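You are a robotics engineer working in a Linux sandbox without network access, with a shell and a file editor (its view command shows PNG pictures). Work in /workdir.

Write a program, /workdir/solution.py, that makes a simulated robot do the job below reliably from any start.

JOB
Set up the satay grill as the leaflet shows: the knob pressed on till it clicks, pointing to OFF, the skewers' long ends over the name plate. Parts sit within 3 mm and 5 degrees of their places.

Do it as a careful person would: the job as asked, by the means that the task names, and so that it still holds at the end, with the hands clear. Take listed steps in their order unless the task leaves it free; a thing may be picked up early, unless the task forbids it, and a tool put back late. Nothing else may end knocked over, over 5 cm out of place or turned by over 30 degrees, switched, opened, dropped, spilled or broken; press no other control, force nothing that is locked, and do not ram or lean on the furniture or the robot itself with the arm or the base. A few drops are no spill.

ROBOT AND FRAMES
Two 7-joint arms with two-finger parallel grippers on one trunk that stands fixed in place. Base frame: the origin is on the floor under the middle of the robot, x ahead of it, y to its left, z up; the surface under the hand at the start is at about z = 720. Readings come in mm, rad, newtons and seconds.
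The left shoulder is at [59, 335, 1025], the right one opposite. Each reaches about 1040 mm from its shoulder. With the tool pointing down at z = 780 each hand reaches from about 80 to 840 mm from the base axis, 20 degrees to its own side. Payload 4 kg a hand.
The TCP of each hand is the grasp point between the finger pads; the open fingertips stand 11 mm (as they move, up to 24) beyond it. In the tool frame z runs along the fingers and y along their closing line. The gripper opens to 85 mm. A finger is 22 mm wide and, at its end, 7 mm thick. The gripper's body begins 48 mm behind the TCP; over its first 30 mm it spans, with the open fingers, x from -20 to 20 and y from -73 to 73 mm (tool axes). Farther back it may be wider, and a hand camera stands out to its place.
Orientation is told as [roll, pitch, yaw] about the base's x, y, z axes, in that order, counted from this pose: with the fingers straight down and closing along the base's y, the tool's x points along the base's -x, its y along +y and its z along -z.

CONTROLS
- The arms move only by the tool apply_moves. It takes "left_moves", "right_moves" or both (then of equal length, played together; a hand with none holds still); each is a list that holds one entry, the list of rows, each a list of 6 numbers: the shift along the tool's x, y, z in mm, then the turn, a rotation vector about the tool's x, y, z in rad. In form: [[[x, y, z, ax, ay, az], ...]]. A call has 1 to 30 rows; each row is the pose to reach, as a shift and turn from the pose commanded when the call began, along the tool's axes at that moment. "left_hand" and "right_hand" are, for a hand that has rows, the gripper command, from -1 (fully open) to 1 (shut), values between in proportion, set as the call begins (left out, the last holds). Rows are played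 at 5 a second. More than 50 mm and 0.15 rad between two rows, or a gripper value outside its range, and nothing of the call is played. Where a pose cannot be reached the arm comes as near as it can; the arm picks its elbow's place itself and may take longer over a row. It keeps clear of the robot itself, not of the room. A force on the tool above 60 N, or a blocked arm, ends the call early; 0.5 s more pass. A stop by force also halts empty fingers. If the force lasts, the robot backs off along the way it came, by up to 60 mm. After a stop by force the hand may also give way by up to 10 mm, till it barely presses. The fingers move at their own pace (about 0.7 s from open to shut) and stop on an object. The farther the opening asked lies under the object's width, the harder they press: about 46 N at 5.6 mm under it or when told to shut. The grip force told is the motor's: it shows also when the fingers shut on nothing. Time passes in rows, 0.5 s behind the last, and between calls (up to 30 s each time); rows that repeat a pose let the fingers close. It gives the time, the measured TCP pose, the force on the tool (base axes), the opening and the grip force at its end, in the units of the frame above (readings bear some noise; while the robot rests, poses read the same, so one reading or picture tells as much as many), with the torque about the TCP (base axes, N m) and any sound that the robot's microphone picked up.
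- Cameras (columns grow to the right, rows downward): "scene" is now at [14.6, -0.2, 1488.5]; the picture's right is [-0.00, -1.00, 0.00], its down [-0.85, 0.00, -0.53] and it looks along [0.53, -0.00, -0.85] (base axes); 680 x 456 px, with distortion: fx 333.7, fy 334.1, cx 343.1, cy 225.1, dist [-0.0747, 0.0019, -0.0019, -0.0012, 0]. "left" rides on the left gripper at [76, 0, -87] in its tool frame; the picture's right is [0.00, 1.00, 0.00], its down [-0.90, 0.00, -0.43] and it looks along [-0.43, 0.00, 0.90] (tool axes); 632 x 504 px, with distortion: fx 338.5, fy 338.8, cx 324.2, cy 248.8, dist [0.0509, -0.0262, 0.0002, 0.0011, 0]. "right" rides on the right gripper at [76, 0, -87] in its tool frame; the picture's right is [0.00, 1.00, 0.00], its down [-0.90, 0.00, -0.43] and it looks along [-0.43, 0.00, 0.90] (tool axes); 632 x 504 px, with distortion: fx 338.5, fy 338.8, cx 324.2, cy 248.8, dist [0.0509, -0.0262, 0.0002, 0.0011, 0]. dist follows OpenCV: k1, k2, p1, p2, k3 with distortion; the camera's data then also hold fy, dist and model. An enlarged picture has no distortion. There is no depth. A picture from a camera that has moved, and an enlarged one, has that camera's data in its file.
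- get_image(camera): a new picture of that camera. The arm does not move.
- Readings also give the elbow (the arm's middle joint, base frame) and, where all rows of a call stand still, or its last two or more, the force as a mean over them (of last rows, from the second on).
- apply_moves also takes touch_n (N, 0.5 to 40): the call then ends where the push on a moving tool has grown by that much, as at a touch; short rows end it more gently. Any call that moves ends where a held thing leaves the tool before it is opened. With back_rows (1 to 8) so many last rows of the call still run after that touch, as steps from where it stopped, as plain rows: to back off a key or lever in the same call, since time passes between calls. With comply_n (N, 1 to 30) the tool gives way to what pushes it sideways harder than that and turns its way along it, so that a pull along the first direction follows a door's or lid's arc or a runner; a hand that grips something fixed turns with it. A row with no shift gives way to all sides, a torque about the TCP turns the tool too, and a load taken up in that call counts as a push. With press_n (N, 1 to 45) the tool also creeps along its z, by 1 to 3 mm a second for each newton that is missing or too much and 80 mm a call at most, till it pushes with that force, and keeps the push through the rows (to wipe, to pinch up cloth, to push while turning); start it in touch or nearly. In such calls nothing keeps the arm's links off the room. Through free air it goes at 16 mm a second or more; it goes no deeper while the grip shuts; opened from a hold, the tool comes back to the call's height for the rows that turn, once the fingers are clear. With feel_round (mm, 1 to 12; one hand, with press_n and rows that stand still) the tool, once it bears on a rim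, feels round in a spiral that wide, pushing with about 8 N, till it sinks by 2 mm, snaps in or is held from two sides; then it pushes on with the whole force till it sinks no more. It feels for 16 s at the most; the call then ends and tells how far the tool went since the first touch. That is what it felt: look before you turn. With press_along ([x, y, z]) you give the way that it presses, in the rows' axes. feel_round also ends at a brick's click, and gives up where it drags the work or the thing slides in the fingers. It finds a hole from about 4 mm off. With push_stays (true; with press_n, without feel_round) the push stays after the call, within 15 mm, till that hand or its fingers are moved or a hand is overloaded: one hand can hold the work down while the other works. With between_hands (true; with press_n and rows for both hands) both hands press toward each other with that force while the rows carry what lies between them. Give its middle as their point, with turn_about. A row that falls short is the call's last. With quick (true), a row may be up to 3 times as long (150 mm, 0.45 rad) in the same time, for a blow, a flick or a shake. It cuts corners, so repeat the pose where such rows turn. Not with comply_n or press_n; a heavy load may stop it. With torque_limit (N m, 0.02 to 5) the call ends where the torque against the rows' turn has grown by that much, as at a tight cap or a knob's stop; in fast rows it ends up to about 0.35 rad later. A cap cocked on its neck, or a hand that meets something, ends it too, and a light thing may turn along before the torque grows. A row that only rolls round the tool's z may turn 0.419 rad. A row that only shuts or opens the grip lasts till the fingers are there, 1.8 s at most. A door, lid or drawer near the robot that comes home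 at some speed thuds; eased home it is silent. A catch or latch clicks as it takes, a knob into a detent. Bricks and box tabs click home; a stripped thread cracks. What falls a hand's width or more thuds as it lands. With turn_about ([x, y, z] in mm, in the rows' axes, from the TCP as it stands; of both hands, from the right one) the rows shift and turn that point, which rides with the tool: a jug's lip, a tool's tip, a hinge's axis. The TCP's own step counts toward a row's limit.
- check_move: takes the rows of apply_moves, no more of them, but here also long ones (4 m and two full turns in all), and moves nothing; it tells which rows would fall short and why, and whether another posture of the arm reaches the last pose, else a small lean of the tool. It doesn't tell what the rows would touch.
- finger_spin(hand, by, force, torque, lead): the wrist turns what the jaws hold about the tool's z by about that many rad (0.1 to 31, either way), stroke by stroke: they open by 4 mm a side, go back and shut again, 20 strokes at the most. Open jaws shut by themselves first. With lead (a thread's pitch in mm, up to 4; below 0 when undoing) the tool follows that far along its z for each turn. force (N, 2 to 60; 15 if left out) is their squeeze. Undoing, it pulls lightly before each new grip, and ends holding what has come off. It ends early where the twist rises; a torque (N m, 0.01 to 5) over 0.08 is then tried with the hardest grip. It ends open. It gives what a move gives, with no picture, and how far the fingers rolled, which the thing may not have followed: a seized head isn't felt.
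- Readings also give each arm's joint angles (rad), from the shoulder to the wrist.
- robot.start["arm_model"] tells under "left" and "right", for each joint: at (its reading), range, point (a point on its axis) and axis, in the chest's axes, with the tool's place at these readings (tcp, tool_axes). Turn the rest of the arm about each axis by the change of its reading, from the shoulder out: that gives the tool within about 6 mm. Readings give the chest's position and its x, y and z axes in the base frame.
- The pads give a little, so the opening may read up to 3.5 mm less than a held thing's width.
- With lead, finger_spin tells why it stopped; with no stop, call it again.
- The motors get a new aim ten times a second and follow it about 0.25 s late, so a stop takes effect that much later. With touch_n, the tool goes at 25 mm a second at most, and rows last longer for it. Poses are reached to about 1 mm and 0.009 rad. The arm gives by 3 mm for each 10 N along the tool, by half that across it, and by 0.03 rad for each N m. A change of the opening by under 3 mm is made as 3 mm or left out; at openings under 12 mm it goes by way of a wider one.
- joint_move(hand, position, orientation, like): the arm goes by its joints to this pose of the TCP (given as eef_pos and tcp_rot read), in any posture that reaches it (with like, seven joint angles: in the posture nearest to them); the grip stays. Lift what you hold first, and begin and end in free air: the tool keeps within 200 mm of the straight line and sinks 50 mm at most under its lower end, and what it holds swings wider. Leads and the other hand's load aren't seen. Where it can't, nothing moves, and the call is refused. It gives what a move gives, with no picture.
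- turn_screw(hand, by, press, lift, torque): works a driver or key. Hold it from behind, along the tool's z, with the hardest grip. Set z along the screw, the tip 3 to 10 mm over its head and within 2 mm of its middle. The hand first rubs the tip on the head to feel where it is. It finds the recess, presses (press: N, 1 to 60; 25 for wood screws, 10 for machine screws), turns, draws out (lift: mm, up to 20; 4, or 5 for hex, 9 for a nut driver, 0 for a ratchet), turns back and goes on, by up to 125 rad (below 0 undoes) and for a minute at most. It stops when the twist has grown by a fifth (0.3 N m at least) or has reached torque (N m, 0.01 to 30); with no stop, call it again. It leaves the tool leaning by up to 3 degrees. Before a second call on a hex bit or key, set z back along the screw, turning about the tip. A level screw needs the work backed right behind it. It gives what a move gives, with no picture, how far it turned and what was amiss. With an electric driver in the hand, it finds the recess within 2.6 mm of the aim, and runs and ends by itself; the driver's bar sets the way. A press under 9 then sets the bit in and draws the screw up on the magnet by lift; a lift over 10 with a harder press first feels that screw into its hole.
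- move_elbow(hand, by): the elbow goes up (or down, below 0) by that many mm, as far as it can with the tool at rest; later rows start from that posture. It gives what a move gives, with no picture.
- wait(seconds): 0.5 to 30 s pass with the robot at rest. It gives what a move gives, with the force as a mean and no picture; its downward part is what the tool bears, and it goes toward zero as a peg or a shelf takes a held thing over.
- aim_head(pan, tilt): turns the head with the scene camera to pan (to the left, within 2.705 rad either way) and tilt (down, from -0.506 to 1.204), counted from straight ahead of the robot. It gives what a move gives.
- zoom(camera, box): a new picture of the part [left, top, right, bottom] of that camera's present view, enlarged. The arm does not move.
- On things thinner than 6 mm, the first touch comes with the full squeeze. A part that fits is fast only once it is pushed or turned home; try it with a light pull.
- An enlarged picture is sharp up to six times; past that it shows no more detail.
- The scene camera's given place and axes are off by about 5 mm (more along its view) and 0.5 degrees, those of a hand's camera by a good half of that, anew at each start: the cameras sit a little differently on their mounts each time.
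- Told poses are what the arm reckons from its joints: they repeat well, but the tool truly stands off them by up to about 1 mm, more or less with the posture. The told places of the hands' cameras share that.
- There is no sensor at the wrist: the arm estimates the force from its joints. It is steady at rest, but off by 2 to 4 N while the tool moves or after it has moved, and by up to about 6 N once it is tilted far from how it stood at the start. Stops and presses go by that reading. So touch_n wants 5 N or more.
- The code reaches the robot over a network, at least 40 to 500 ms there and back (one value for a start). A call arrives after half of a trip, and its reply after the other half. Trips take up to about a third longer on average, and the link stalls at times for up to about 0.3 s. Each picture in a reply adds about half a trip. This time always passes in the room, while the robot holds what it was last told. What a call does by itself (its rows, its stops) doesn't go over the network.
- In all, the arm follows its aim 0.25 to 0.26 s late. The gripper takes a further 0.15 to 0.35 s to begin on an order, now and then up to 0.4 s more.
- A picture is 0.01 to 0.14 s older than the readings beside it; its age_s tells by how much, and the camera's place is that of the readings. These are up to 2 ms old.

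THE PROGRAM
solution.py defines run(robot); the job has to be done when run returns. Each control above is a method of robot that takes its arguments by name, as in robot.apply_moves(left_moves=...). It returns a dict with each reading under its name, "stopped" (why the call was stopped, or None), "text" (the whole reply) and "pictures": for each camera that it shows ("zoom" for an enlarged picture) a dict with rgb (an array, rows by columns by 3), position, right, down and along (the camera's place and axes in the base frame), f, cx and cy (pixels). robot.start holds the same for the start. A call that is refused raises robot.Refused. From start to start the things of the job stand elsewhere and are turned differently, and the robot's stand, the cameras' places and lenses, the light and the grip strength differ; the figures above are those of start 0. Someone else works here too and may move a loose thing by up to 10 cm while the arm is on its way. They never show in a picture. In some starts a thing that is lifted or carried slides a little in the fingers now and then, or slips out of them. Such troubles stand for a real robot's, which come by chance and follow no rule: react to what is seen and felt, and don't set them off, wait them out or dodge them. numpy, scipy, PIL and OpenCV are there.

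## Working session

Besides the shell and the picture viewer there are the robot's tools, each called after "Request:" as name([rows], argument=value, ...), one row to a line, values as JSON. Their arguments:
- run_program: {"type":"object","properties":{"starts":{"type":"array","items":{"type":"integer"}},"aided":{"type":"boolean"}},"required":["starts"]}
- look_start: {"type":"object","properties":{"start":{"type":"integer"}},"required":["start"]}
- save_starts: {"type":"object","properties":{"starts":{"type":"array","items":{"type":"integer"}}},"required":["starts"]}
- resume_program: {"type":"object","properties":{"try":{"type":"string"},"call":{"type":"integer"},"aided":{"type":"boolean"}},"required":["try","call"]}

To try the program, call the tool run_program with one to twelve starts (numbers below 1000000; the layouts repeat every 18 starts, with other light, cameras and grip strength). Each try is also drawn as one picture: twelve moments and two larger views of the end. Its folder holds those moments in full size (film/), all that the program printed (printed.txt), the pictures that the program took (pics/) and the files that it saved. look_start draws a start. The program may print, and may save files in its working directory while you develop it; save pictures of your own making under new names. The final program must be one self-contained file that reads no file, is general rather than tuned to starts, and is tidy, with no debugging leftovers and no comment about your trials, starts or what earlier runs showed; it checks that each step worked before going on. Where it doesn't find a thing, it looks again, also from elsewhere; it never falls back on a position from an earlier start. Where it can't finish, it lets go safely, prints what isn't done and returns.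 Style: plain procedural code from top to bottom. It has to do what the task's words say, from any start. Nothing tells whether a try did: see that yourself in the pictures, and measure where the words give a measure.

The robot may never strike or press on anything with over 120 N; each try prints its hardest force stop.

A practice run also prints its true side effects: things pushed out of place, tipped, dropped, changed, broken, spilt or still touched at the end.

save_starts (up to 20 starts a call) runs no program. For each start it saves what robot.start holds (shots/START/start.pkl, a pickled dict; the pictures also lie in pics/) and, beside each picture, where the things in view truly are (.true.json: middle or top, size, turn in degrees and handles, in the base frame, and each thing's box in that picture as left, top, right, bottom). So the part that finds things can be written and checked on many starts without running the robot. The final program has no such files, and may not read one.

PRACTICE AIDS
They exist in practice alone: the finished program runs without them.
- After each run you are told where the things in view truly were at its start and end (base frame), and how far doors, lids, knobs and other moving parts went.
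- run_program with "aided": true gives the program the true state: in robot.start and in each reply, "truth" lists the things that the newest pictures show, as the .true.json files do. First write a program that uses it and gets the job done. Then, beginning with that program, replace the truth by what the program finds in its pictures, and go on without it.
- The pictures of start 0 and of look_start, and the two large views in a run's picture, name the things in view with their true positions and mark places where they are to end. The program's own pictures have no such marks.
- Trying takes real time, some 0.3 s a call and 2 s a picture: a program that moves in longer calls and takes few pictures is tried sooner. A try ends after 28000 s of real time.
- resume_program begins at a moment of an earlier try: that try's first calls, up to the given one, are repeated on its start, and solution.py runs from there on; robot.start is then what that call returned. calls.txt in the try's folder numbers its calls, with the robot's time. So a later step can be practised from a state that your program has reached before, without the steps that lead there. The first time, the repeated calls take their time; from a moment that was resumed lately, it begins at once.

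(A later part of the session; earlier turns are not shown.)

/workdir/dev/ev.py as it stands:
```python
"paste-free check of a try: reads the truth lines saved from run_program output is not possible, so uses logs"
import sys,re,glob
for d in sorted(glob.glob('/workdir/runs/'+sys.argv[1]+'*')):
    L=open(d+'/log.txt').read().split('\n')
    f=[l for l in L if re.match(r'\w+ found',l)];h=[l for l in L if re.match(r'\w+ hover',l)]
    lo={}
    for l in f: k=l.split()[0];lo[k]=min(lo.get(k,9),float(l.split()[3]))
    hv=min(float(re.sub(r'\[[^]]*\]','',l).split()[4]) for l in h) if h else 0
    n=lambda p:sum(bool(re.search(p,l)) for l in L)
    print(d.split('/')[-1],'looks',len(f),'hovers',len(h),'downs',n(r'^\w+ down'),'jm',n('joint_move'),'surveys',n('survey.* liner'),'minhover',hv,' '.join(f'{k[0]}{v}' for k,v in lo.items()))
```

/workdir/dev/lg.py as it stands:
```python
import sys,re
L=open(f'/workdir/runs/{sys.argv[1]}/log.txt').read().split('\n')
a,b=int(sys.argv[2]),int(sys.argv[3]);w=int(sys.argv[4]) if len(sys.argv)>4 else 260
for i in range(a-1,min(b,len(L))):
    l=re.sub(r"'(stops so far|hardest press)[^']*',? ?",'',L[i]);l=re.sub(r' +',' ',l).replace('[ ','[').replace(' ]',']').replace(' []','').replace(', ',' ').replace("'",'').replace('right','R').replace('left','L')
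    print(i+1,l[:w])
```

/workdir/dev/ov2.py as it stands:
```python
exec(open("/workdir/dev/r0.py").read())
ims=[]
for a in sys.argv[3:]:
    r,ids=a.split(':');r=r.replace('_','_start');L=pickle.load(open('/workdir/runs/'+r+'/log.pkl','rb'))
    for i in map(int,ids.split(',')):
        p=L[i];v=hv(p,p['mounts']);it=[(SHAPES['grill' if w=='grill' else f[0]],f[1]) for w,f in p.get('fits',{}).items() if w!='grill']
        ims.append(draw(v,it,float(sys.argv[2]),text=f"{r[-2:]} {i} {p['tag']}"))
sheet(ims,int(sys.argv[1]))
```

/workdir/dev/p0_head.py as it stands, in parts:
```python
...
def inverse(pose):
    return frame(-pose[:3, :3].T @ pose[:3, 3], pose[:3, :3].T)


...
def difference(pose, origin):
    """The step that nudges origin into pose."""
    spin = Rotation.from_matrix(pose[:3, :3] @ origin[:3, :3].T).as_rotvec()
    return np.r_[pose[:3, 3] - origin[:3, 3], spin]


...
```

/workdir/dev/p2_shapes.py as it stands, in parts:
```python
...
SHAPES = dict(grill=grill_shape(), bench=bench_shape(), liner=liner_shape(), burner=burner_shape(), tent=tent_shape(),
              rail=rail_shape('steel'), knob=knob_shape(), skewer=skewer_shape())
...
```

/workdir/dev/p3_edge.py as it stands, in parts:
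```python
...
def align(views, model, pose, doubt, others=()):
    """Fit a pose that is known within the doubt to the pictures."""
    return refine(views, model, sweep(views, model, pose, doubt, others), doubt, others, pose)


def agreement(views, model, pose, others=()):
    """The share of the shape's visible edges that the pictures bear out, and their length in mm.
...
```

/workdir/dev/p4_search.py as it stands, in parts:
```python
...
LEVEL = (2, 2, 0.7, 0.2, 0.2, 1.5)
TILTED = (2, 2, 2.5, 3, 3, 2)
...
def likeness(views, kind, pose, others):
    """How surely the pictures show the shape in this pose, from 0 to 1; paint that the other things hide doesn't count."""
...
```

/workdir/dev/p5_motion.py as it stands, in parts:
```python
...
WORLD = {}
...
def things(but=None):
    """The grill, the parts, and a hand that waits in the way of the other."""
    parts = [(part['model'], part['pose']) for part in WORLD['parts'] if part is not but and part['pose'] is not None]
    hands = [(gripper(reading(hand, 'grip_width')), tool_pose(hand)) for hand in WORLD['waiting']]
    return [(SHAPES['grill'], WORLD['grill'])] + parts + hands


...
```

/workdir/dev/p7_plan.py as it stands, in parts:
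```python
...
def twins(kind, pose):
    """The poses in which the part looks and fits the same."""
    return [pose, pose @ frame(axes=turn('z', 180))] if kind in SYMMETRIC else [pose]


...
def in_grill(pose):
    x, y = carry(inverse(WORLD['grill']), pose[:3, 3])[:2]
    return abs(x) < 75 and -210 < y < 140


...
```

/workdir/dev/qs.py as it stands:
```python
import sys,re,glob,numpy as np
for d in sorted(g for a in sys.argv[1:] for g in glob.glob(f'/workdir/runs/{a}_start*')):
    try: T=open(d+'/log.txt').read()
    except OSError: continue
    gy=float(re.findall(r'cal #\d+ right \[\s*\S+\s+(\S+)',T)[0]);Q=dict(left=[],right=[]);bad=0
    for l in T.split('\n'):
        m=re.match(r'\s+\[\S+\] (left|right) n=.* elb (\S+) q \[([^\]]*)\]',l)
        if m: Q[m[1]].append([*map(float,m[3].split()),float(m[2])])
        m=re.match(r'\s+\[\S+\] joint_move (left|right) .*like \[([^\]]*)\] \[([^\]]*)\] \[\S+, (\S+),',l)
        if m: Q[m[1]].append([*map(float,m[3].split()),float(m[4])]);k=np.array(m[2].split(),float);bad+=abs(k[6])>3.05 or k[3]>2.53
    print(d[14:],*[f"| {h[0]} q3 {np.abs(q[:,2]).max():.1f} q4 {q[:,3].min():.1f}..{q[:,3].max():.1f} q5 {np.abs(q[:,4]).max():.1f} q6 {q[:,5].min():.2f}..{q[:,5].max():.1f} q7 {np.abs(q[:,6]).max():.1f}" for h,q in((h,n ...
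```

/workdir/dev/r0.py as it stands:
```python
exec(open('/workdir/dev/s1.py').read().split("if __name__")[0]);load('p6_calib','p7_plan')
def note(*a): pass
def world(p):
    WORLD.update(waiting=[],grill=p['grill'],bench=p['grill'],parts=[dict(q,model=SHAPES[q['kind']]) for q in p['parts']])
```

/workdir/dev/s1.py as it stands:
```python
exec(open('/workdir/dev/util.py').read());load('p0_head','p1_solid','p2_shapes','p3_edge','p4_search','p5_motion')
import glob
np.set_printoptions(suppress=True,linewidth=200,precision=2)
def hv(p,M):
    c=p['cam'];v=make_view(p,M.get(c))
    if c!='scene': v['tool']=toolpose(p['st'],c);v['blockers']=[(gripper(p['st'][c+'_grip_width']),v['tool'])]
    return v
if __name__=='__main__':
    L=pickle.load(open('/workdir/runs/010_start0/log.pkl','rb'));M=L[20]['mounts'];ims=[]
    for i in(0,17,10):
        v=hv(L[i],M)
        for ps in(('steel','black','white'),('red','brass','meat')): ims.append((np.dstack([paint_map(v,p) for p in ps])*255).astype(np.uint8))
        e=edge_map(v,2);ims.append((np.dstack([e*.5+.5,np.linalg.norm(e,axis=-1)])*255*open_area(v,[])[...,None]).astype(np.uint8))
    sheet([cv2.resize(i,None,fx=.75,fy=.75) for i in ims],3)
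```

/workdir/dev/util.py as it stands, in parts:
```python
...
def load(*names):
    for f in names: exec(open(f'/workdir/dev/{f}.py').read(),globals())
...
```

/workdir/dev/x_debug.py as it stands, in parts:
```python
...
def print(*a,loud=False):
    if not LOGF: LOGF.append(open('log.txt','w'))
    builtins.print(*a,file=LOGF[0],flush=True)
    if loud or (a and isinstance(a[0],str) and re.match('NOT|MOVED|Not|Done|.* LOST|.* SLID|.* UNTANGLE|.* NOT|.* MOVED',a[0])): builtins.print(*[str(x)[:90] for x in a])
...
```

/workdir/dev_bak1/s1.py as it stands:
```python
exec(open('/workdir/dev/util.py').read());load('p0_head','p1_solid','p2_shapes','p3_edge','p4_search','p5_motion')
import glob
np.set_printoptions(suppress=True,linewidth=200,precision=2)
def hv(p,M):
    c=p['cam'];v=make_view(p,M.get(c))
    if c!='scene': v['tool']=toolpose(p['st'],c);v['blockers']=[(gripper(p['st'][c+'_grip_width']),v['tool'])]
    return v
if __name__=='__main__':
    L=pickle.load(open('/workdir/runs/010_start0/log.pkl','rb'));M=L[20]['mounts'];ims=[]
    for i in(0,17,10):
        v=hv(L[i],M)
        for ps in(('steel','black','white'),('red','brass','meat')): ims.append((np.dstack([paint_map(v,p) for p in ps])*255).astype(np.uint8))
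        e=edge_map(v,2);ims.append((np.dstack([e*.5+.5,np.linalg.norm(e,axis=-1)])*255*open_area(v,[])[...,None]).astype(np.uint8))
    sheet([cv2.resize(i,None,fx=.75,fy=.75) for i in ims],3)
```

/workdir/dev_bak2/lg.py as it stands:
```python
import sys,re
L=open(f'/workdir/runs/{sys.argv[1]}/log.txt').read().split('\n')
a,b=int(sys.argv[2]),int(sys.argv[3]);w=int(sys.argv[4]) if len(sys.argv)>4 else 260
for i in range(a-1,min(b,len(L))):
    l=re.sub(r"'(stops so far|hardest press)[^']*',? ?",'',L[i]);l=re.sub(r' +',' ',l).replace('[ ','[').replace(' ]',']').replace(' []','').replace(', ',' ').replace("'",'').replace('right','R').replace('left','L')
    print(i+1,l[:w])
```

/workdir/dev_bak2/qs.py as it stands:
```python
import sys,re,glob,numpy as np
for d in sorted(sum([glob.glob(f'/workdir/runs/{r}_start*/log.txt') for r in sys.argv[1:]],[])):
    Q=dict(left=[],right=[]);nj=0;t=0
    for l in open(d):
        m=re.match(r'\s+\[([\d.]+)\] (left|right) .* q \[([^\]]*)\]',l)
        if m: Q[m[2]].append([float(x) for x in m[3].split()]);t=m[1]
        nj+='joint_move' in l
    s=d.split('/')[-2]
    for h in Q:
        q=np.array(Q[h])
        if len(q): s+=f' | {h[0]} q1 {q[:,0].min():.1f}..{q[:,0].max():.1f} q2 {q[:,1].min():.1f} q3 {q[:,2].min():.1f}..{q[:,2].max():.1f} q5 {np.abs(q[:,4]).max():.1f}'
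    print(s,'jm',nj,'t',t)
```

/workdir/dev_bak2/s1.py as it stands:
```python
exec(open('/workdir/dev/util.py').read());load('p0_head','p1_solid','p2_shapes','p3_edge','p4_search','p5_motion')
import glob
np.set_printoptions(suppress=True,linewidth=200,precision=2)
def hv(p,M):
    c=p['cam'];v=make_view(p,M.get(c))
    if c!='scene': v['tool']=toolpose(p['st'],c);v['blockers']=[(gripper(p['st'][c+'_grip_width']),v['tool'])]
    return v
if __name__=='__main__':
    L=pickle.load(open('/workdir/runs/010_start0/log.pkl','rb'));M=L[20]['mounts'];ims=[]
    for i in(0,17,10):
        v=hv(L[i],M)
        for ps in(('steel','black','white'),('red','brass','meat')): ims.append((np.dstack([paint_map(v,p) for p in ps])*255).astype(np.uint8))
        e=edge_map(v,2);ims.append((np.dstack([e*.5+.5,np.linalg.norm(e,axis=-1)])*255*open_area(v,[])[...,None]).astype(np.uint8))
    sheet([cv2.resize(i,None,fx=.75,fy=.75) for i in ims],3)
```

Request:
run_program(starts=[66,70,72,73,74,75,76,77])

```text
start 66: the program ran to its end; ended at 822 s after 324 calls; force stops 0; side effects: none; picture: runs/021_start66/film.png
truly, at the start (base frame, mm): drip liner middle [554.0, -445.0, 744.0], turned -157.0 degrees; burner tube middle [439.0, 30.0, 756.0], turned -90.0 degrees; flame tent middle [475.0, -301.0, 751.0], turned 0.0 degrees; flame tent middle [585.0, -301.0, 751.0], turned 0.0 degrees; flame tent middle [718.0, -297.0, 751.0], turned -175.0 degrees; notched rail middle [526.0, 20.0, 748.0], turned -90.0 degrees; notched rail middle [483.0, 20.0, 748.0], turned -90.0 degrees; satay skewer middle [460.0, 300.0, 748.0], turned 0.0 degrees; satay skewer middle [510.0, 300.0, 748.0], turned 0.0 degrees; satay skewer middle [560.0, 300.0, 748.0],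 turned 0.0 degrees; satay skewer middle [610.0, 300.0, 748.0], turned 0.0 degrees; satay skewer middle [660.0, 300.0, 748.0], turned 0.0 degrees; satay skewer middle [710.0, 300.0, 748.0], turned 0.0 degrees; grill knob middle [493.0, -166.0, 749.0], turned 104.0 degrees; leaf platter middle [585.0, 301.0, 737.0], turned -90.0 degrees; grill body middle [635.0, -44.0, 784.0], turned -90.0 degrees
truly, at the end (base frame, mm): drip liner middle [634.0, -5.0, 764.0], turned -90.0 degrees; burner tube middle [635.0, -5.0, 782.0], turned -90.0 degrees; flame tent middle [635.0, 78.0, 809.0], turned -90.0 degrees; flame tent middle [634.0, -6.0, 809.0], turned 90.0 degrees; flame tent middle [635.0, -90.0, 809.0], turned -90.0 degrees; notched rail middle [573.0, -5.0, 833.0], turned -90.0 degrees; notched rail middle [696.0, -6.0, 833.0], turned -90.0 degrees; satay skewer middle [615.0, -100.0, 838.0], turned -90.0 degrees; satay skewer middle [614.0, -62.0, 838.0], turned -90.0 degrees; satay skewer middle [614.0, -25.0, 838.0], turned -91.0 degrees; satay skewer middle [614.0, 14.0, 838.0], turned -90.0 degrees; satay skewer middle [616.0, 52.0, 838.0], turned -90.0 degrees; satay skewer middle [616.0, 90.0, 838.0], turned -90.0 degrees; grill knob middle [575.0, -177.0, 829.0], turned -90.0 degrees; leaf platter middle [585.0, 301.0, 737.0], turned -90.0 degrees; grill body middle [635.0, -44.0, 784.0], turned -90.0 degrees
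knob MOVED or unsure 52 0.68 [-13.75 -90.06   0.23] [ 0.34 -0.16 -4.16]
Done: the grill is set up as the leaflet shows.

start 70: the program ran to its end; ended at 801 s after 339 calls; force stops 0; side effects: none; picture: runs/021_start70/film.png
truly, at the start (base frame, mm): drip liner middle [535.0, -425.0, 744.0], turned 0.0 degrees; burner tube middle [389.0, 30.0, 756.0], turned -90.0 degrees; flame tent middle [425.0, -301.0, 751.0], turned 0.0 degrees; flame tent middle [535.0, -301.0, 751.0], turned 0.0 degrees; flame tent middle [645.0, -301.0, 751.0], turned 0.0 degrees; notched rail middle [476.0, 20.0, 748.0], turned -90.0 degrees; notched rail middle [433.0, 20.0, 748.0], turned -90.0 degrees; satay skewer middle [410.0, 300.0, 748.0], turned 0.0 degrees; satay skewer middle [460.0, 300.0, 748.0], turned 0.0 degrees; satay skewer middle [510.0, 300.0, 748.0], turned 0.0 degrees; satay skewer middle [560.0, 300.0, 748.0], turned 0.0 degrees; satay skewer middle [610.0, 300.0, 748.0], turned 0.0 degrees; satay skewer middle [660.0, 300.0, 748.0], turned 0.0 degrees; grill knob middle [410.0, -151.0, 749.0], turned -57.0 degrees; leaf platter middle [535.0, 301.0, 737.0], turned -90.0 degrees; grill board middle [535.0, -30.0, 739.0], turned -90.0 degrees
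truly, at the end (base frame, mm): drip liner middle [585.0, -5.0, 764.0], turned 90.0 degrees; burner tube middle [585.0, -6.0, 782.0], turned -90.0 degrees; flame tent middle [585.0, 78.0, 809.0], turned 90.0 degrees; flame tent middle [585.0, -5.0, 809.0], turned 90.0 degrees; flame tent middle [585.0, -90.0, 809.0], turned 90.0 degrees; notched rail middle [523.0, -5.0, 833.0], turned -90.0 degrees; notched rail middle [647.0, -5.0, 833.0], turned -90.0 degrees; satay skewer middle [565.0, -101.0, 837.0], turned -90.0 degrees; satay skewer middle [566.0, -62.0, 837.0], turned -90.0 degrees; satay skewer middle [567.0, -24.0, 838.0], turned -90.0 degrees; satay skewer middle [567.0, 14.0, 837.0], turned -90.0 degrees; satay skewer middle [567.0, 52.0, 837.0], turned -90.0 degrees; satay skewer middle [566.0, 89.0, 838.0], turned -90.0 degrees; grill knob middle [525.0, -177.0, 829.0], turned -90.0 degrees; leaf platter middle [535.0, 301.0, 737.0], turned -90.0 degrees; grill body middle [585.0, -44.0, 784.0], turned -90.0 degrees
liner NOT gripped #17 [-0.02948853 -0.36559487 -0.56970247]
liner MOVED or unsure 18 0.74 [-57.9    4.5   -0.05] [-0.04 -0.04  0.24]
Done: the grill is set up as the leaflet shows.

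start 72: the program ran to its end; ended at 867 s after 335 calls; force stops 0; side effects: none; picture: runs/021_start72/film.png
truly, at the start (base frame, mm): drip liner middle [581.0, -442.0, 744.0], turned 168.0 degrees; burner tube middle [389.0, 30.0, 756.0], turned -90.0 degrees; flame tent middle [400.0, -271.0, 751.0], turned 77.0 degrees; flame tent middle [535.0, -301.0, 751.0], turned 0.0 degrees; flame tent middle [645.0, -301.0, 751.0], turned 0.0 degrees; notched rail middle [476.0, 20.0, 748.0], turned -90.0 degrees; notched rail middle [433.0, 20.0, 748.0], turned -90.0 degrees; satay skewer middle [410.0, 300.0, 748.0], turned 0.0 degrees; satay skewer middle [460.0, 300.0, 748.0], turned 0.0 degrees; satay skewer middle [510.0, 300.0, 748.0], turned 0.0 degrees; satay skewer middle [560.0, 300.0, 748.0], turned 0.0 degrees; satay skewer middle [610.0, 300.0, 748.0], turned 0.0 degrees; satay skewer middle [660.0, 300.0, 748.0], turned 0.0 degrees; grill knob middle [356.0, -143.0, 742.0], turned 113.0 degrees; leaf platter middle [535.0, 301.0, 737.0], turned -90.0 degrees; grill body middle [585.0, -44.0, 784.0], turned -90.0 degrees
truly, at the end (base frame, mm): drip liner middle [586.0, -5.0, 764.0], turned -90.0 degrees; burner tube middle [586.0, -6.0, 782.0], turned -90.0 degrees; flame tent middle [585.0, 79.0, 809.0], turned 90.0 degrees; flame tent middle [585.0, -5.0, 809.0], turned 90.0 degrees; flame tent middle [584.0, -89.0, 809.0], turned 90.0 degrees; notched rail middle [523.0, -5.0, 833.0], turned -90.0 degrees; notched rail middle [647.0, -5.0, 833.0], turned -90.0 degrees; satay skewer middle [565.0, -100.0, 838.0], turned -90.0 degrees; satay skewer middle [566.0, -63.0, 838.0], turned -90.0 degrees; satay skewer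 middle [565.0, -24.0, 838.0], turned -90.0 degrees; satay skewer middle [566.0, 14.0, 838.0], turned -90.0 degrees; satay skewer middle [566.0, 52.0, 838.0], turned -90.0 degrees; satay skewer middle [566.0, 89.0, 838.0], turned -90.0 degrees; grill knob middle [525.0, -177.0, 829.0], turned -90.0 degrees; leaf platter middle [535.0, 301.0, 737.0], turned -90.0 degrees; grill body middle [585.0, -44.0, 784.0], turned -90.0 degrees
tent SLID 30 [-1.83 -0.3   0.01] [-0.04  3.83  0.02]
knob SLID 56 [ 0.11  0.13 -4.22] [-0.    0.02 -0.02]
Done: the grill is set up as the leaflet shows.

start 73: the program ran to its end; ended at 887 s after 335 calls; force stops 0; side effects: none; picture: runs/021_start73/film.png
truly, at the start (base frame, mm): drip liner middle [606.0, -555.0, 744.0], turned -176.0 degrees; burner tube middle [489.0, -70.0, 756.0], turned -90.0 degrees; flame tent middle [525.0, -401.0, 751.0], turned 0.0 degrees; flame tent middle [635.0, -401.0, 751.0], turned 0.0 degrees; flame tent middle [745.0, -401.0, 751.0], turned 0.0 degrees; notched rail middle [576.0, -80.0, 748.0], turned -90.0 degrees; notched rail middle [533.0, -80.0, 748.0], turned -90.0 degrees; satay skewer middle [510.0, 200.0, 748.0], turned 0.0 degrees; satay skewer middle [560.0, 200.0, 748.0], turned 0.0 degrees; satay skewer middle [610.0, 200.0, 748.0], turned 0.0 degrees; satay skewer middle [660.0, 200.0, 748.0], turned 0.0 degrees; satay skewer middle [710.0, 200.0, 748.0], turned 0.0 degrees; satay skewer middle [760.0, 200.0, 748.0], turned 0.0 degrees; grill knob middle [479.0, -293.0, 749.0], turned 145.0 degrees; grill body middle [685.0, -144.0, 784.0], turned -90.0 degrees; leaf platter middle [635.0, 201.0, 737.0], turned -90.0 degrees
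truly, at the end (base frame, mm): drip liner middle [685.0, -105.0, 764.0], turned -90.0 degrees; burner tube middle [686.0, -106.0, 782.0], turned -90.0 degrees; flame tent middle [686.0, -21.0, 809.0], turned 90.0 degrees; flame tent middle [685.0, -106.0, 809.0], turned 90.0 degrees; flame tent middle [685.0, -189.0, 809.0], turned 90.0 degrees; notched rail middle [624.0, -106.0, 833.0], turned -90.0 degrees; notched rail middle [746.0, -106.0, 833.0], turned 90.0 degrees; satay skewer middle [665.0, -200.0, 838.0], turned -90.0 degrees; satay skewer middle [665.0, -162.0, 838.0], turned -90.0 degrees; satay skewer middle [664.0, -124.0, 838.0], turned -90.0 degrees; satay skewer middle [666.0, -87.0, 838.0], turned -90.0 degrees; satay skewer middle [665.0, -48.0, 838.0], turned -90.0 degrees; satay skewer middle [664.0, -10.0, 838.0], turned -90.0 degrees; grill knob middle [625.0, -277.0, 829.0], turned -90.0 degrees; grill body middle [685.0, -144.0, 784.0], turned -90.0 degrees; leaf platter middle [635.0, 201.0, 737.0], turned -90.0 degrees
liner SLID 19 [-0.87  0.31 -3.35] [0.01 0.33 0.09]
Done: the grill is set up as the leaflet shows.

start 74: the program ran to its end; ended at 837 s after 337 calls; force stops 0; side effects: none; picture: runs/021_start74/film.png
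truly, at the start (base frame, mm): drip liner middle [585.0, -525.0, 744.0], turned 0.0 degrees; burner tube middle [439.0, -70.0, 756.0], turned -90.0 degrees; flame tent middle [448.0, -375.0, 751.0], turned 5.0 degrees; flame tent middle [585.0, -401.0, 751.0], turned 0.0 degrees; flame tent middle [695.0, -401.0, 751.0], turned 0.0 degrees; notched rail middle [526.0, -80.0, 748.0], turned -90.0 degrees; notched rail middle [483.0, -80.0, 748.0], turned -90.0 degrees; satay skewer middle [460.0, 200.0, 748.0], turned 0.0 degrees; satay skewer middle [510.0, 200.0, 748.0], turned 0.0 degrees; satay skewer middle [560.0, 200.0, 748.0], turned 0.0 degrees; satay skewer middle [610.0, 200.0, 748.0], turned 0.0 degrees; satay skewer middle [660.0, 200.0, 748.0], turned 0.0 degrees; satay skewer middle [710.0, 200.0, 748.0], turned 0.0 degrees; grill knob middle [727.0, -505.0, 749.0], turned 151.0 degrees; leaf platter middle [585.0, 201.0, 737.0], turned -90.0 degrees; grill body middle [635.0, -144.0, 784.0], turned -90.0 degrees
truly, at the end (base frame, mm): drip liner middle [635.0, -105.0, 764.0], turned 90.0 degrees; burner tube middle [635.0, -106.0, 782.0], turned -90.0 degrees; flame tent middle [636.0, -22.0, 809.0], turned 90.0 degrees; flame tent middle [635.0, -105.0, 809.0], turned 90.0 degrees; flame tent middle [635.0, -189.0, 809.0], turned 90.0 degrees; notched rail middle [573.0, -106.0, 833.0], turned -90.0 degrees; notched rail middle [697.0, -106.0, 833.0], turned -90.0 degrees; satay skewer middle [616.0, -201.0, 837.0], turned -90.0 degrees; satay skewer middle [616.0, -163.0, 837.0], turned -90.0 degrees; satay skewer middle [617.0, -124.0, 837.0], turned -90.0 degrees; satay skewer middle [616.0, -86.0, 837.0], turned -90.0 degrees; satay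 skewer middle [617.0, -49.0, 838.0], turned -90.0 degrees; satay skewer middle [617.0, -11.0, 837.0], turned -90.0 degrees; grill knob middle [575.0, -277.0, 829.0], turned -90.0 degrees; grill body middle [635.0, -144.0, 784.0], turned -90.0 degrees; leaf platter middle [585.0, 201.0, 737.0], turned -90.0 degrees
Done: the grill is set up as the leaflet shows.

start 75: the program ran to its end; ended at 810 s after 341 calls; force stops 0; side effects: none; picture: runs/021_start75/film.png
truly, at the start (base frame, mm): drip liner middle [489.0, -425.0, 744.0], turned -3.0 degrees; burner tube middle [389.0, 30.0, 756.0], turned -90.0 degrees; flame tent middle [425.0, -301.0, 751.0], turned 0.0 degrees; flame tent middle [535.0, -301.0, 751.0], turned 0.0 degrees; flame tent middle [653.0, -413.0, 751.0], turned 164.0 degrees; notched rail middle [476.0, 20.0, 748.0], turned -90.0 degrees; notched rail middle [433.0, 20.0, 748.0], turned -90.0 degrees; satay skewer middle [410.0, 300.0, 748.0], turned 0.0 degrees; satay skewer middle [460.0, 300.0, 748.0], turned 0.0 degrees; satay skewer middle [510.0, 300.0, 748.0], turned 0.0 degrees; satay skewer middle [560.0, 300.0, 748.0], turned 0.0 degrees; satay skewer middle [610.0, 300.0, 748.0], turned 0.0 degrees; satay skewer middle [660.0, 300.0, 748.0], turned 0.0 degrees; grill knob middle [444.0, -156.0, 749.0], turned 165.0 degrees; grill body middle [585.0, -44.0, 784.0], turned -90.0 degrees; grill board middle [535.0, -30.0, 739.0], turned -90.0 degrees
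truly, at the end (base frame, mm): drip liner middle [585.0, -4.0, 764.0], turned 90.0 degrees; burner tube middle [585.0, -5.0, 782.0], turned -90.0 degrees; flame tent middle [585.0, 80.0, 809.0], turned 90.0 degrees; flame tent middle [585.0, -5.0, 809.0], turned 90.0 degrees; flame tent middle [585.0, -89.0, 809.0], turned -90.0 degrees; notched rail middle [523.0, -5.0, 833.0], turned -90.0 degrees; notched rail middle [647.0, -5.0, 833.0], turned -90.0 degrees; satay skewer middle [566.0, -99.0, 837.0], turned -90.0 degrees; satay skewer middle [566.0, -62.0, 838.0], turned -90.0 degrees; satay skewer middle [566.0, -25.0, 838.0], turned -90.0 degrees; satay skewer middle [566.0, 14.0, 838.0], turned -90.0 degrees; satay skewer middle [566.0, 51.0, 838.0], turned -90.0 degrees; satay skewer middle [565.0, 89.0, 838.0], turned -90.0 degrees; grill knob middle [525.0, -177.0, 829.0], turned -90.0 degrees; leaf platter middle [535.0, 301.0, 737.0], turned -90.0 degrees; grill body middle [585.0, -44.0, 784.0], turned -90.0 degrees
knob NOT gripped #53 [0.44048854 0.73933777 0.01105386]
knob MOVED or unsure 54 0.63 [-52.06  -0.56  -0.55] [0.05 0.01 0.98]
Done: the grill is set up as the leaflet shows.

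start 76: the program ran to its end; ended at 927 s after 372 calls; force stops 0; side effects: none; picture: runs/021_start76/film.png
truly, at the start (base frame, mm): drip liner middle [518.0, -453.0, 744.0], turned -170.0 degrees; burner tube middle [389.0, 30.0, 756.0], turned -90.0 degrees; flame tent middle [425.0, -301.0, 751.0], turned 0.0 degrees; flame tent middle [535.0, -301.0, 751.0], turned 0.0 degrees; flame tent middle [645.0, -301.0, 751.0], turned 0.0 degrees; notched rail middle [476.0, 20.0, 748.0], turned -90.0 degrees; notched rail middle [433.0, 20.0, 748.0], turned -90.0 degrees; satay skewer middle [410.0, 300.0, 748.0], turned 0.0 degrees; satay skewer middle [460.0, 300.0, 748.0], turned 0.0 degrees; satay skewer middle [510.0, 300.0, 748.0], turned 0.0 degrees; satay skewer middle [560.0, 300.0, 748.0], turned 0.0 degrees; satay skewer middle [610.0, 300.0, 748.0], turned 0.0 degrees; satay skewer middle [660.0, 300.0, 748.0], turned 0.0 degrees; grill knob middle [425.0, -207.0, 749.0], turned -4.0 degrees; leaf platter middle [535.0, 301.0, 737.0], turned -90.0 degrees; grill body middle [585.0, -44.0, 784.0], turned -90.0 degrees
truly, at the end (base frame, mm): drip liner middle [585.0, -5.0, 764.0], turned -90.0 degrees; burner tube middle [585.0, -5.0, 782.0], turned -90.0 degrees; flame tent middle [585.0, 79.0, 809.0], turned 90.0 degrees; flame tent middle [585.0, -5.0, 809.0], turned 90.0 degrees; flame tent middle [585.0, -89.0, 809.0], turned 90.0 degrees; notched rail middle [523.0, -5.0, 833.0], turned -90.0 degrees; notched rail middle [647.0, -6.0, 833.0], turned -90.0 degrees; satay skewer middle [566.0, -101.0, 838.0], turned -90.0 degrees; satay skewer middle [565.0, -62.0, 838.0], turned -90.0 degrees; satay skewer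 middle [566.0, -24.0, 837.0], turned -90.0 degrees; satay skewer middle [567.0, 14.0, 838.0], turned -90.0 degrees; satay skewer middle [566.0, 52.0, 837.0], turned -90.0 degrees; satay skewer middle [567.0, 90.0, 838.0], turned -90.0 degrees; grill knob middle [525.0, -177.0, 829.0], turned -90.0 degrees; leaf platter middle [535.0, 301.0, 737.0], turned -90.0 degrees; grill body middle [585.0, -44.0, 784.0], turned -90.0 degrees
burner SLID 28 [-0.02  0.06 -0.63] [2.88 0.3  0.08]
rail MOVED or unsure 55 0.34 [-38.1    2.38  -0.68] [4.12 0.13 0.25]
rail MOVED or unsure 56 0.38 [37.92 -0.12  0.31] [ 0.6  -0.05  0.01]
rail NOT lifted #57
Done: the grill is set up as the leaflet shows.

start 77: the program ran to its end; ended at 857 s after 340 calls; force stops 0; side effects: none; picture: runs/021_start77/film.png
truly, at the start (base frame, mm): drip liner middle [535.0, -425.0, 744.0], turned 0.0 degrees; burner tube middle [389.0, 30.0, 756.0], turned -90.0 degrees; flame tent middle [425.0, -301.0, 751.0], turned 0.0 degrees; flame tent middle [535.0, -301.0, 751.0], turned 0.0 degrees; flame tent middle [645.0, -301.0, 751.0], turned 0.0 degrees; notched rail middle [476.0, 20.0, 748.0], turned -90.0 degrees; notched rail middle [433.0, 20.0, 748.0], turned -90.0 degrees; satay skewer middle [410.0, 300.0, 748.0], turned 0.0 degrees; satay skewer middle [460.0, 300.0, 748.0], turned 0.0 degrees; satay skewer middle [510.0, 300.0, 748.0], turned 0.0 degrees; satay skewer middle [560.0, 300.0, 748.0], turned 0.0 degrees; satay skewer middle [610.0, 300.0, 748.0], turned 0.0 degrees; satay skewer middle [660.0, 300.0, 748.0], turned 0.0 degrees; grill knob middle [372.0, -185.0, 749.0], turned -168.0 degrees; grill body middle [585.0, -44.0, 784.0], turned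 -90.0 degrees; grill board middle [535.0, -30.0, 739.0], turned -90.0 degrees
truly, at the end (base frame, mm): drip liner middle [585.0, -6.0, 764.0], turned 90.0 degrees; burner tube middle [585.0, -5.0, 782.0], turned -90.0 degrees; flame tent middle [585.0, 79.0, 809.0], turned 90.0 degrees; flame tent middle [584.0, -5.0, 809.0], turned 90.0 degrees; flame tent middle [586.0, -89.0, 809.0], turned 90.0 degrees; notched rail middle [523.0, -5.0, 833.0], turned -90.0 degrees; notched rail middle [647.0, -5.0, 833.0], turned -90.0 degrees; satay skewer middle [564.0, -100.0, 837.0], turned -90.0 degrees; satay skewer middle [565.0, -61.0, 837.0], turned -90.0 degrees; satay skewer middle [566.0, -23.0, 838.0], turned -91.0 degrees; satay skewer middle [565.0, 15.0, 837.0], turned -90.0 degrees; satay skewer middle [566.0, 52.0, 838.0], turned -90.0 degrees; satay skewer middle [566.0, 90.0, 837.0], turned -90.0 degrees; grill knob middle [525.0, -177.0, 829.0], turned -90.0 degrees; leaf platter middle [535.0, 301.0, 737.0], turned -90.0 degrees; grill body middle [585.0, -44.0, 784.0], turned -90.0 degrees
Done: the grill is set up as the leaflet shows.
```

```bash
cd /workdir; export OMP_NUM_THREADS=1 OPENBLAS_NUM_THREADS=1; n=$(grep -n "^rail.*#5[2-3]" runs/021_start76/log.txt | head -1 | cut -d: -f1); python3 dev/lg.py 021_start76 $n $((n+42)) 150; python3 dev/ev.py 021; python3 dev/qs.py 021; python3 dev/ov2.py 3 0.7 021_76:53,54,55,56,57,58
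```

```text
239 rail hover #52 [0.01 0.04 0.] [0.03 0.02 -0.06] 0.46 1.22 
240  [493.8] R n=6 {touch_n: 12} pos [464.3 19.3 786.5] rot [0.279 0.0 -1.571] F [0.9 -1.2 2.9] w 17.2 0.1 elb -124.9 q [0.82 0.74 -0.01 1.75 0.46 0.5 0.3
241  [496.4] R n=9 {touch_n: 9} pos [471.1 18.9 763.2] rot [0.279 0.0 -1.571] F [1.9 0.2 4.1] w 17.2 0.1 elb -114.1 q [0.82 0.79 0.01 1.75 0.47 0.45 0.35]
242  [498.9] R n=5 {R_hand: 1.0} pos [470.8 19.0 763.8] rot [0.279 0.0 -1.571] F [1.7 0.4 4.8] w 9.9 39.0 elb -114.1 q [0.82 0.79 0.01 1.75 0.47 0.45 0.35
243  [501.8] R n=11 {touch_n: 12} pos [471.3 18.7 805.7] rot [0.279 0.0 -1.571] F [1.0 0.3 -1.4] w 9.9 39.0 elb -134.9 q [0.81 0.71 -0.01 1.73 0.41 0.55 0
244 rail held #53 [0.29 -0.38 0.38] [-0. 0.05 0.06] [0.68 0.63 0.63] 
245  [506.5] R n=15 {} pos [523.7 -5.5 871.1] rot [0.005 -0.003 -1.567] F [1.1 -2.0 -0.4] w 9.9 38.4 elb -195.1 q [0.5 0.77 -0.21 1.31 0.18 1.08 0.84] 
246 rail held #54 [0.2 0.3 0.37] [0.01 0.06 0.03] [0.63 0.58 0.58] 
247 rail grill #54 [-0.38 -0.29 1.07] [-0.01 -0.02 -0.01] [0.55 647.86]
248  [508.9] R n=4 {touch_n: 12} pos [523.0 -5.3 865.2] rot [0.005 -0.003 -1.567] F [1.6 -2.2 -0.2] w 9.9 38.3 elb -194.0 q [0.5 0.78 -0.21 1.31 0.18 1.06
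249  [511.3] R n=8 {touch_n: 9} pos [522.8 -6.0 848.7] rot [0.005 -0.003 -1.567] F [0.2 0.2 0.7] w 9.9 38.9 elb -191.2 q [0.5 0.8 -0.21 1.34 0.18 1.03 0.8
250 rail down #54 [0.42 0.15 -0.36] [0.27 -0.05 0.24]
251  [513.5] R n=5 {R_hand: 0.55} pos [522.9 -5.9 848.9] rot [0.005 -0.002 -1.567] F [0.1 0.1 1.8] w 19.2 0.1 elb -191.2 q [0.5 0.8 -0.21 1.34 0.18 1.03 0
252  [516.4] R n=10 {touch_n: 15} pos [523.3 -6.0 891.7] rot [0.005 -0.002 -1.567] F [-0.3 -0.7 -0.5] w 19.2 0.1 elb -199.9 q [0.49 0.75 -0.22 1.28 0.17 1
253  [518.5] R n=6 {R_hand: -1.0} pos [522.8 17.3 955.4] rot [0.003 0.0 -1.569] F [0.2 -1.7 1.3] w 84.8 0.2 elb -193.9 q [0.53 0.72 -0.23 1.11 0.16 1.32 0
254 rail found #55 0.34 [-38.1 2.38 -0.68] [4.12 0.13 0.25] 
255 rail MOVED or unsure 55 0.34 [-38.1 2.38 -0.68] [4.12 0.13 0.25]
256  [523.9] R n=9 {R_hand: -1.0} pos [530.0 56.1 954.1] rot [0.075 0.004 -2.173] F [-1.4 -0.9 1.0] w 84.8 0.0 elb -146.1 q [0.7 0.77 -0.06 1. 0.12 1.35 0
257 rail found #56 0.38 [37.92 -0.12 0.31] [0.6 -0.05 0.01] 
258 rail MOVED or unsure 56 0.38 [37.92 -0.12 0.31] [0.6 -0.05 0.01]
259 == rail located #56 [0.09 2. 0.59] [4.74 0.07 0.25] cpu 119.1
260 rail grill #56 [-0.2 0.15 -0.52] [0.01 -0. 0.06] [0.53 2938.24]
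261 rail plan #56 (np.float64(7.6) [522.74 -5.42 849.24] [3.78 -3.66 -89.62] 21)
262  [531.6] R n=5 {R_hand: 0.51} pos [530.0 56.1 954.2] rot [0.075 0.004 -2.173] F [-1.4 -0.8 1.1] w 20.9 0.0 elb -146.1 q [0.7 0.77 -0.06 1. 0.12 1.35 0
263  [534.3] R n=9 {R_hand: 0.51} pos [520.0 -5.6 892.3] rot [0.084 0.0 -1.569] F [0.6 -0.1 2.7] w 20.9 0.1 elb -202.1 q [0.52 0.7 -0.22 1.38 0.22 1.02 0.
264 rail hover #57 [0.32 -0.67 -0.14] [-0. 0.03 0.01] 0.45 1.21 
265  [536.8] R n=6 {touch_n: 12} pos [520.2 -6.0 873.9] rot [0.084 0.0 -1.569] F [0.1 0.2 2.9] w 20.9 0.2 elb -197.9 q [0.52 0.72 -0.21 1.4 0.23 0.97 0.77
266  [538.2] R n=3 {touch_n: 12} pos [520.2 -5.9 872.4] rot [0.084 0.0 -1.569] F [0.5 0.3 2.5] w 20.9 0.1 elb -197.9 q [0.52 0.72 -0.21 1.4 0.23 0.97 0.77
267  [540.8] R n=9 {touch_n: 9} pos [522.5 -5.9 848.1] rot [0.084 0.0 -1.569] F [1.2 0.7 2.3] w 20.9 0.0 elb -192.2 q [0.52 0.76 -0.21 1.42 0.24 0.92 0.76
268  [543.0] R n=5 {R_hand: 1.0} pos [521.8 -6.0 848.5] rot [0.082 0.002 -1.567] F [-1.2 -0.2 3.3] w 9.9 38.6 elb -192.0 q [0.52 0.76 -0.21 1.42 0.24 0.92
269  [545.5] R n=11 {touch_n: 12} pos [522.2 -6.0 890.5] rot [0.084 0.0 -1.562] F [0.2 -0.9 0.4] w 0.0 31.3 elb -202.1 q [0.51 0.7 -0.22 1.38 0.23 1.02 0.
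270 rail NOT lifted #57
271  [547.7] R n=5 {R_hand: 0.55} pos [522.2 -6.0 890.6] rot [0.084 0.0 -1.562] F [0.1 -0.9 0.3] w 18.8 0.1 elb -202.1 q [0.51 0.7 -0.22 1.38 0.23 1.02 0.
272  [550.6] R n=10 {touch_n: 15} pos [518.7 -5.9 932.6] rot [0.084 0.0 -1.562] F [1.3 0.2 -0.4] w 18.8 0.3 elb -210.9 q [0.51 0.65 -0.23 1.32 0.22 1.12 0
273  [552.4] R n=5 {R_hand: -1.0} pos [523.6 17.1 953.4] rot [-0.002 0.0 -1.564] F [0.8 -0.3 1.4] w 85.3 0.0 elb -196.1 q [0.52 0.73 -0.25 1.11 0.17 1.32 
274 rail found #58 0.39 [-0.96 3.15 -0.07] [-4.82 0.08 1.95] 
275 == rail located #58 [-0.43 4.55 0.19] [-0.01 -0. 2.38] cpu 121.9
276 rail grill #58 [-0.47 0.04 -0.82] [0.01 -0. 0.07] [0.54 2847.78]
277 rail plan #58 (np.float64(6.8) [527.67 -4.84 848.94] [-0.01 0. -87.55] 21)
278  [558.0] R n=5 {R_hand: 0.51} pos [523.6 17.1 953.6] rot [0.0 0.0 -1.564] F [0.8 -0.5 1.5] w 20.9 0.0 elb -196.0 q [0.52 0.73 -0.25 1.11 0.17 1.32 0.8
279  [560.0] R n=6 {R_hand: 0.51} pos [527.7 -4.3 891.0] rot [-0.004 -0.002 -1.529] F [-0.2 -0.8 2.9] w 20.9 0.1 elb -201.9 q [0.47 0.77 -0.26 1.25 0.19 1
280 rail hover #59 [0.45 -0.09 0.05] [0.03 -0.02 -0.04] 0.47 1.19 
281  [562.7] R n=6 {touch_n: 12} pos [527.7 -5.0 872.8] rot [-0.004 -0.002 -1.529] F [0.5 -1.7 2.7] w 20.9 0.0 elb -200.1 q [0.47 0.78 -0.25 1.28 0.2 1.1 
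021_start66 looks 29 hovers 14 downs 14 jm 3 surveys 1 minhover 0.94 l0.8 b0.53 t0.55 r0.48 k0.47 s0.55
021_start70 looks 30 hovers 15 downs 14 jm 2 surveys 1 minhover 0.89 l0.74 b0.53 t0.5 r0.43 k0.44 s0.5
021_start72 looks 30 hovers 14 downs 14 jm 19 surveys 1 minhover 0.88 l0.82 b0.56 t0.51 r0.49 k0.49 s0.57
021_start73 looks 28 hovers 14 downs 14 jm 8 surveys 1 minhover 0.93 l0.78 b0.57 t0.56 r0.45 k0.49 s0.54
021_start74 looks 28 hovers 14 downs 14 jm 6 surveys 1 minhover 0.92 l0.81 b0.55 t0.55 r0.47 k0.52 s0.53
021_start75 looks 30 hovers 15 downs 14 jm 2 surveys 1 minhover 0.9 l0.8 b0.54 t0.52 r0.49 k0.52 s0.53
021_start76 looks 32 hovers 17 downs 16 jm 4 surveys 1 minhover 0.89 l0.72 b0.42 t0.44 r0.34 k0.39 s0.5
021_start77 looks 28 hovers 14 downs 14 jm 2 surveys 1 minhover 0.96 l0.79 b0.51 t0.53 r0.43 k0.47 s0.48
021_start66 | l q3 0.4 q4 0.5..2.0 q5 0.4 q6 0.53..1.7 q7 2.0 | r q3 0.8 q4 0.5..2.0 q5 0.7 q6 0.46..1.6 q7 2.3 room 102 jm 3 bad 0
021_start70 | l q3 0.5 q4 0.5..2.1 q5 0.5 q6 0.42..1.6 q7 2.0 | r q3 1.0 q4 0.7..2.2 q5 0.6 q6 0.31..1.5 q7 2.1 room 103 jm 2 bad 0
021_start72 | l q3 0.5 q4 0.5..2.1 q5 0.5 q6 0.44..1.6 q7 2.0 | r q3 1.0 q4 0.7..2.2 q5 0.9 q6 -0.14..1.5 q7 2.1 room 134 jm 19 bad 0
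021_start73 | l q3 0.4 q4 0.4..2.0 q5 0.3 q6 0.70..1.7 q7 2.1 | r q3 1.0 q4 0.5..2.0 q5 0.9 q6 0.36..1.7 q7 2.0 room 146 jm 8 bad 0
021_start74 | l q3 0.4 q4 0.4..2.0 q5 0.3 q6 0.71..1.7 q7 2.1 | r q3 1.6 q4 0.7..2.0 q5 0.7 q6 0.33..1.5 q7 1.7 room 215 jm 6 bad 0
021_start75 | l q3 0.7 q4 0.5..2.1 q5 0.7 q6 0.50..1.6 q7 1.9 | r q3 0.8 q4 0.7..2.2 q5 0.8 q6 0.18..1.5 q7 2.6 room 107 jm 2 bad 0
021_start76 | l q3 0.5 q4 0.5..2.1 q5 0.6 q6 0.45..1.6 q7 2.0 | r q3 0.9 q4 0.7..2.1 q5 0.6 q6 0.44..1.5 q7 2.0 room 133 jm 4 bad 0
021_start77 | l q3 0.7 q4 0.6..2.1 q5 0.6 q6 0.47..1.6 q7 2.0 | r q3 0.6 q4 0.7..2.2 q5 0.6 q6 0.39..1.5 q7 2.1 room 111 jm 2 bad 0
```

View /workdir/pics/m.png

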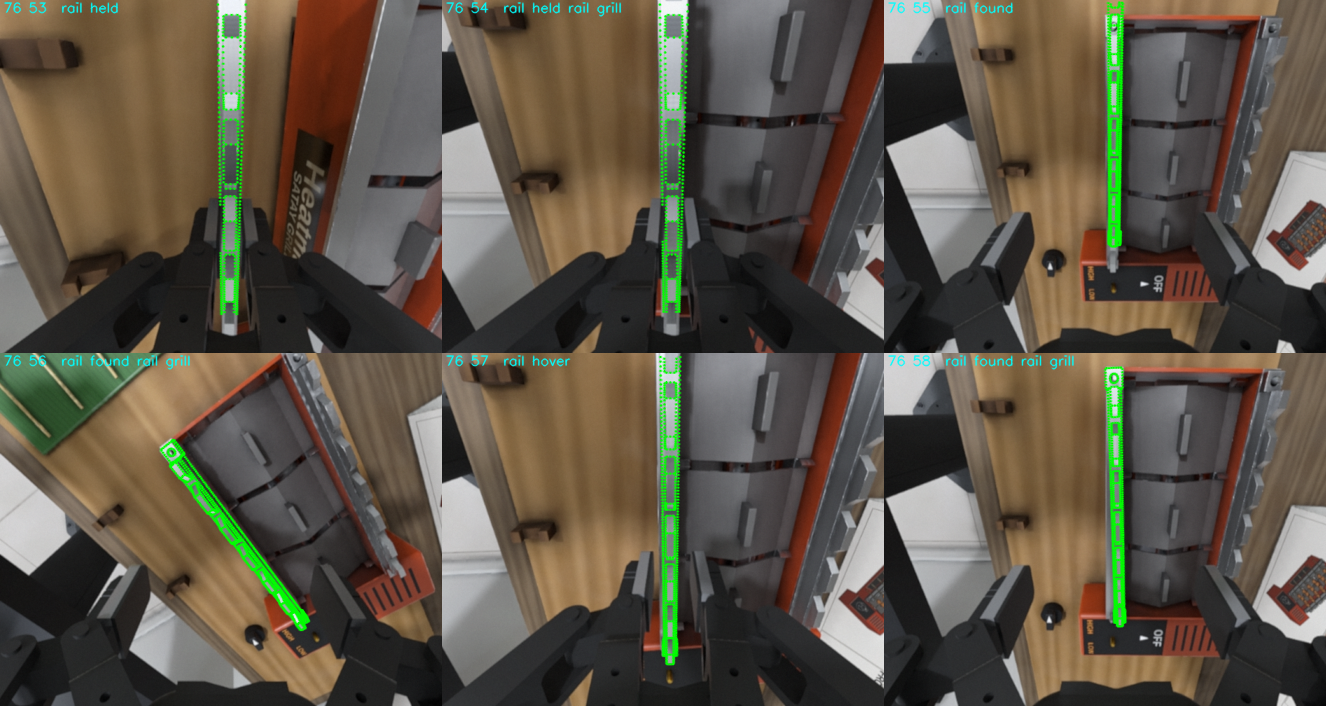

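```bash
cd /workdir; export OMP_NUM_THREADS=1 OPENBLAS_NUM_THREADS=1; cat > dev/k4.py <<'E'
exec(open("/workdir/dev/r0.py").read())
def gains(L): return {h:87/np.median([np.median(p['rgb'].mean(-1)) for p in L if p['cam']==h][:5]) for h in('left','right')}
def ev(v,k,P,oth):
    s,l=agreement(v,SHAPES[k],P,oth);return (s-.25)*l
for run in sys.argv[2:]:
    L=pickle.load(open(f'/workdir/runs/{run}/log.pkl','rb'));g=gains(L)
    for i,p in enumerate(L):
        f=p.get('fits',{}).get('found')
        if not f or f[0]!=sys.argv[1] or not in_grill(f[1]): continue
        world(p);part=WORLD['parts'][f[2]];v=hv(dict(p,rgb=np.float32(p['rgb'])*g[p['cam']]),p['mounts']);oth=things(part);k=f[0]
        S=min(twins(k,WORLD['grill']@part['seat']),key=lambda e:np.linalg.norm(difference(e,f[1])[3:]))
        A=align([v],SHAPES[k],S,(.8,.8,.7,.2,.2,.3),oth);B=align([v],SHAPES[k],S,LEVEL,oth);C=align([v],SHAPES[k],S,TILTED,oth)
        d=lambda P:(lambda m:np.r_[m[:3],np.degrees(m[3:])].round(1))(difference(inverse(S)@P,np.eye(4)))
        print(run[-2:],i,*[f"{n} {likeness([v],k,P,oth):.2f} {ev([v],k,P,oth):.0f}" for n,P in(('seat',A),('lev',B),('tilt',C),('got',f[1]))],d(A)[:3],d(f[1]))
E
python3 dev/k4.py rail 021_start76 020_start67 021_start70 020_start63 021_start77 | sed 's/  */ /g'
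```

```text
Traceback (most recent call last):
  File "/workdir/dev/k4.py", line 9, in <module>
    if not f or f[0]!=sys.argv[1] or not in_grill(f[1]): continue
                                         ~~~~~~~~^^^^^^
  File "<string>", line 189, in in_grill
KeyError: 'grill'
```

```bash
cd /workdir; export OMP_NUM_THREADS=1 OPENBLAS_NUM_THREADS=1; sed -i 's/ or not in_grill(f\[1\]): continue/ or world(p) or not in_grill(f[1]): continue/' dev/k4.py; python3 dev/k4.py rail 021_start76 020_start67 021_start70 020_start63 021_start77 | sed 's/  */ /g'
```

```text
76 50 seat 0.40 299 lev 0.39 295 tilt 0.38 287 got 0.39 289 [0.5 0. 0.1] [ 0.7 0.1 -0.2 -0. -0. 0.2]
76 55 seat 0.33 128 lev 0.33 128 tilt 0.39 268 got 0.34 219 [0.1 0. 0.2] [-37.8 2. 0.4 4.1 0.1 0.2]
76 56 seat 0.39 266 lev 0.39 271 tilt 0.40 278 got 0.35 210 [ 0.1 -0.1 0.2] [0.1 2. 0.6 4.7 0.1 0.3]
76 58 seat 0.15 -108 lev 0.17 -81 tilt 0.20 -61 got 0.39 201 [-0.2 -2.2 0.1] [-0.4 4.6 0.2 -0. -0. 2.4]
76 62 seat 0.34 135 lev 0.34 135 tilt 0.37 246 got 0.34 139 [-0.3 0.3 0.2] [-0.6 0.4 1. 0. 0. -0.3]
67 51 seat 0.40 298 lev 0.40 305 tilt 0.40 306 got 0.40 300 [-0.7 -0.5 0.1] [-0.8 -0.6 0.1 -0. -0. 0.1]
67 56 seat 0.34 131 lev 0.33 120 tilt 0.35 177 got 0.33 120 [0.5 0.1 0.2] [0.4 0.8 0.5 0. 0. 0.5]
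67 57 seat 0.40 306 lev 0.41 312 tilt 0.43 334 got 0.41 316 [0.3 0. 0.1] [ 0.4 0.2 0.6 -0. 0. 0.2]
70 49 seat 0.47 428 lev 0.47 429 tilt 0.47 430 got 0.46 419 [ 0.2 -0.8 0.1] [ 0.2 -0.8 -0.1 0. 0. 0. ]
70 54 seat 0.43 251 lev 0.43 251 tilt 0.44 259 got 0.43 253 [ 0.2 -0.2 0.1] [ 0.2 -0.2 0.2 0. 0. -0.1]
63 49 seat 0.42 242 lev 0.42 247 tilt 0.44 375 got 0.42 248 [-0.5 -0.1 0.3] [-0.6 -0.1 0.4 -0. -0. 0.1]
63 54 seat 0.46 297 lev 0.47 300 tilt 0.47 420 got 0.47 300 [-0.6 0.6 0.4] [-0.7 0.6 0.5 0. -0.1 0. ]
77 46 seat 0.48 445 lev 0.48 447 tilt 0.50 475 got 0.49 452 [0.3 0.3 0.3] [ 0.3 0.3 0.3 -0. 0. 0.5]
77 51 seat 0.43 246 lev 0.44 254 tilt 0.44 257 got 0.43 253 [0.9 0.2 0.3] [ 1.1 0.2 -0.1 -0. -0. 0.3]
```

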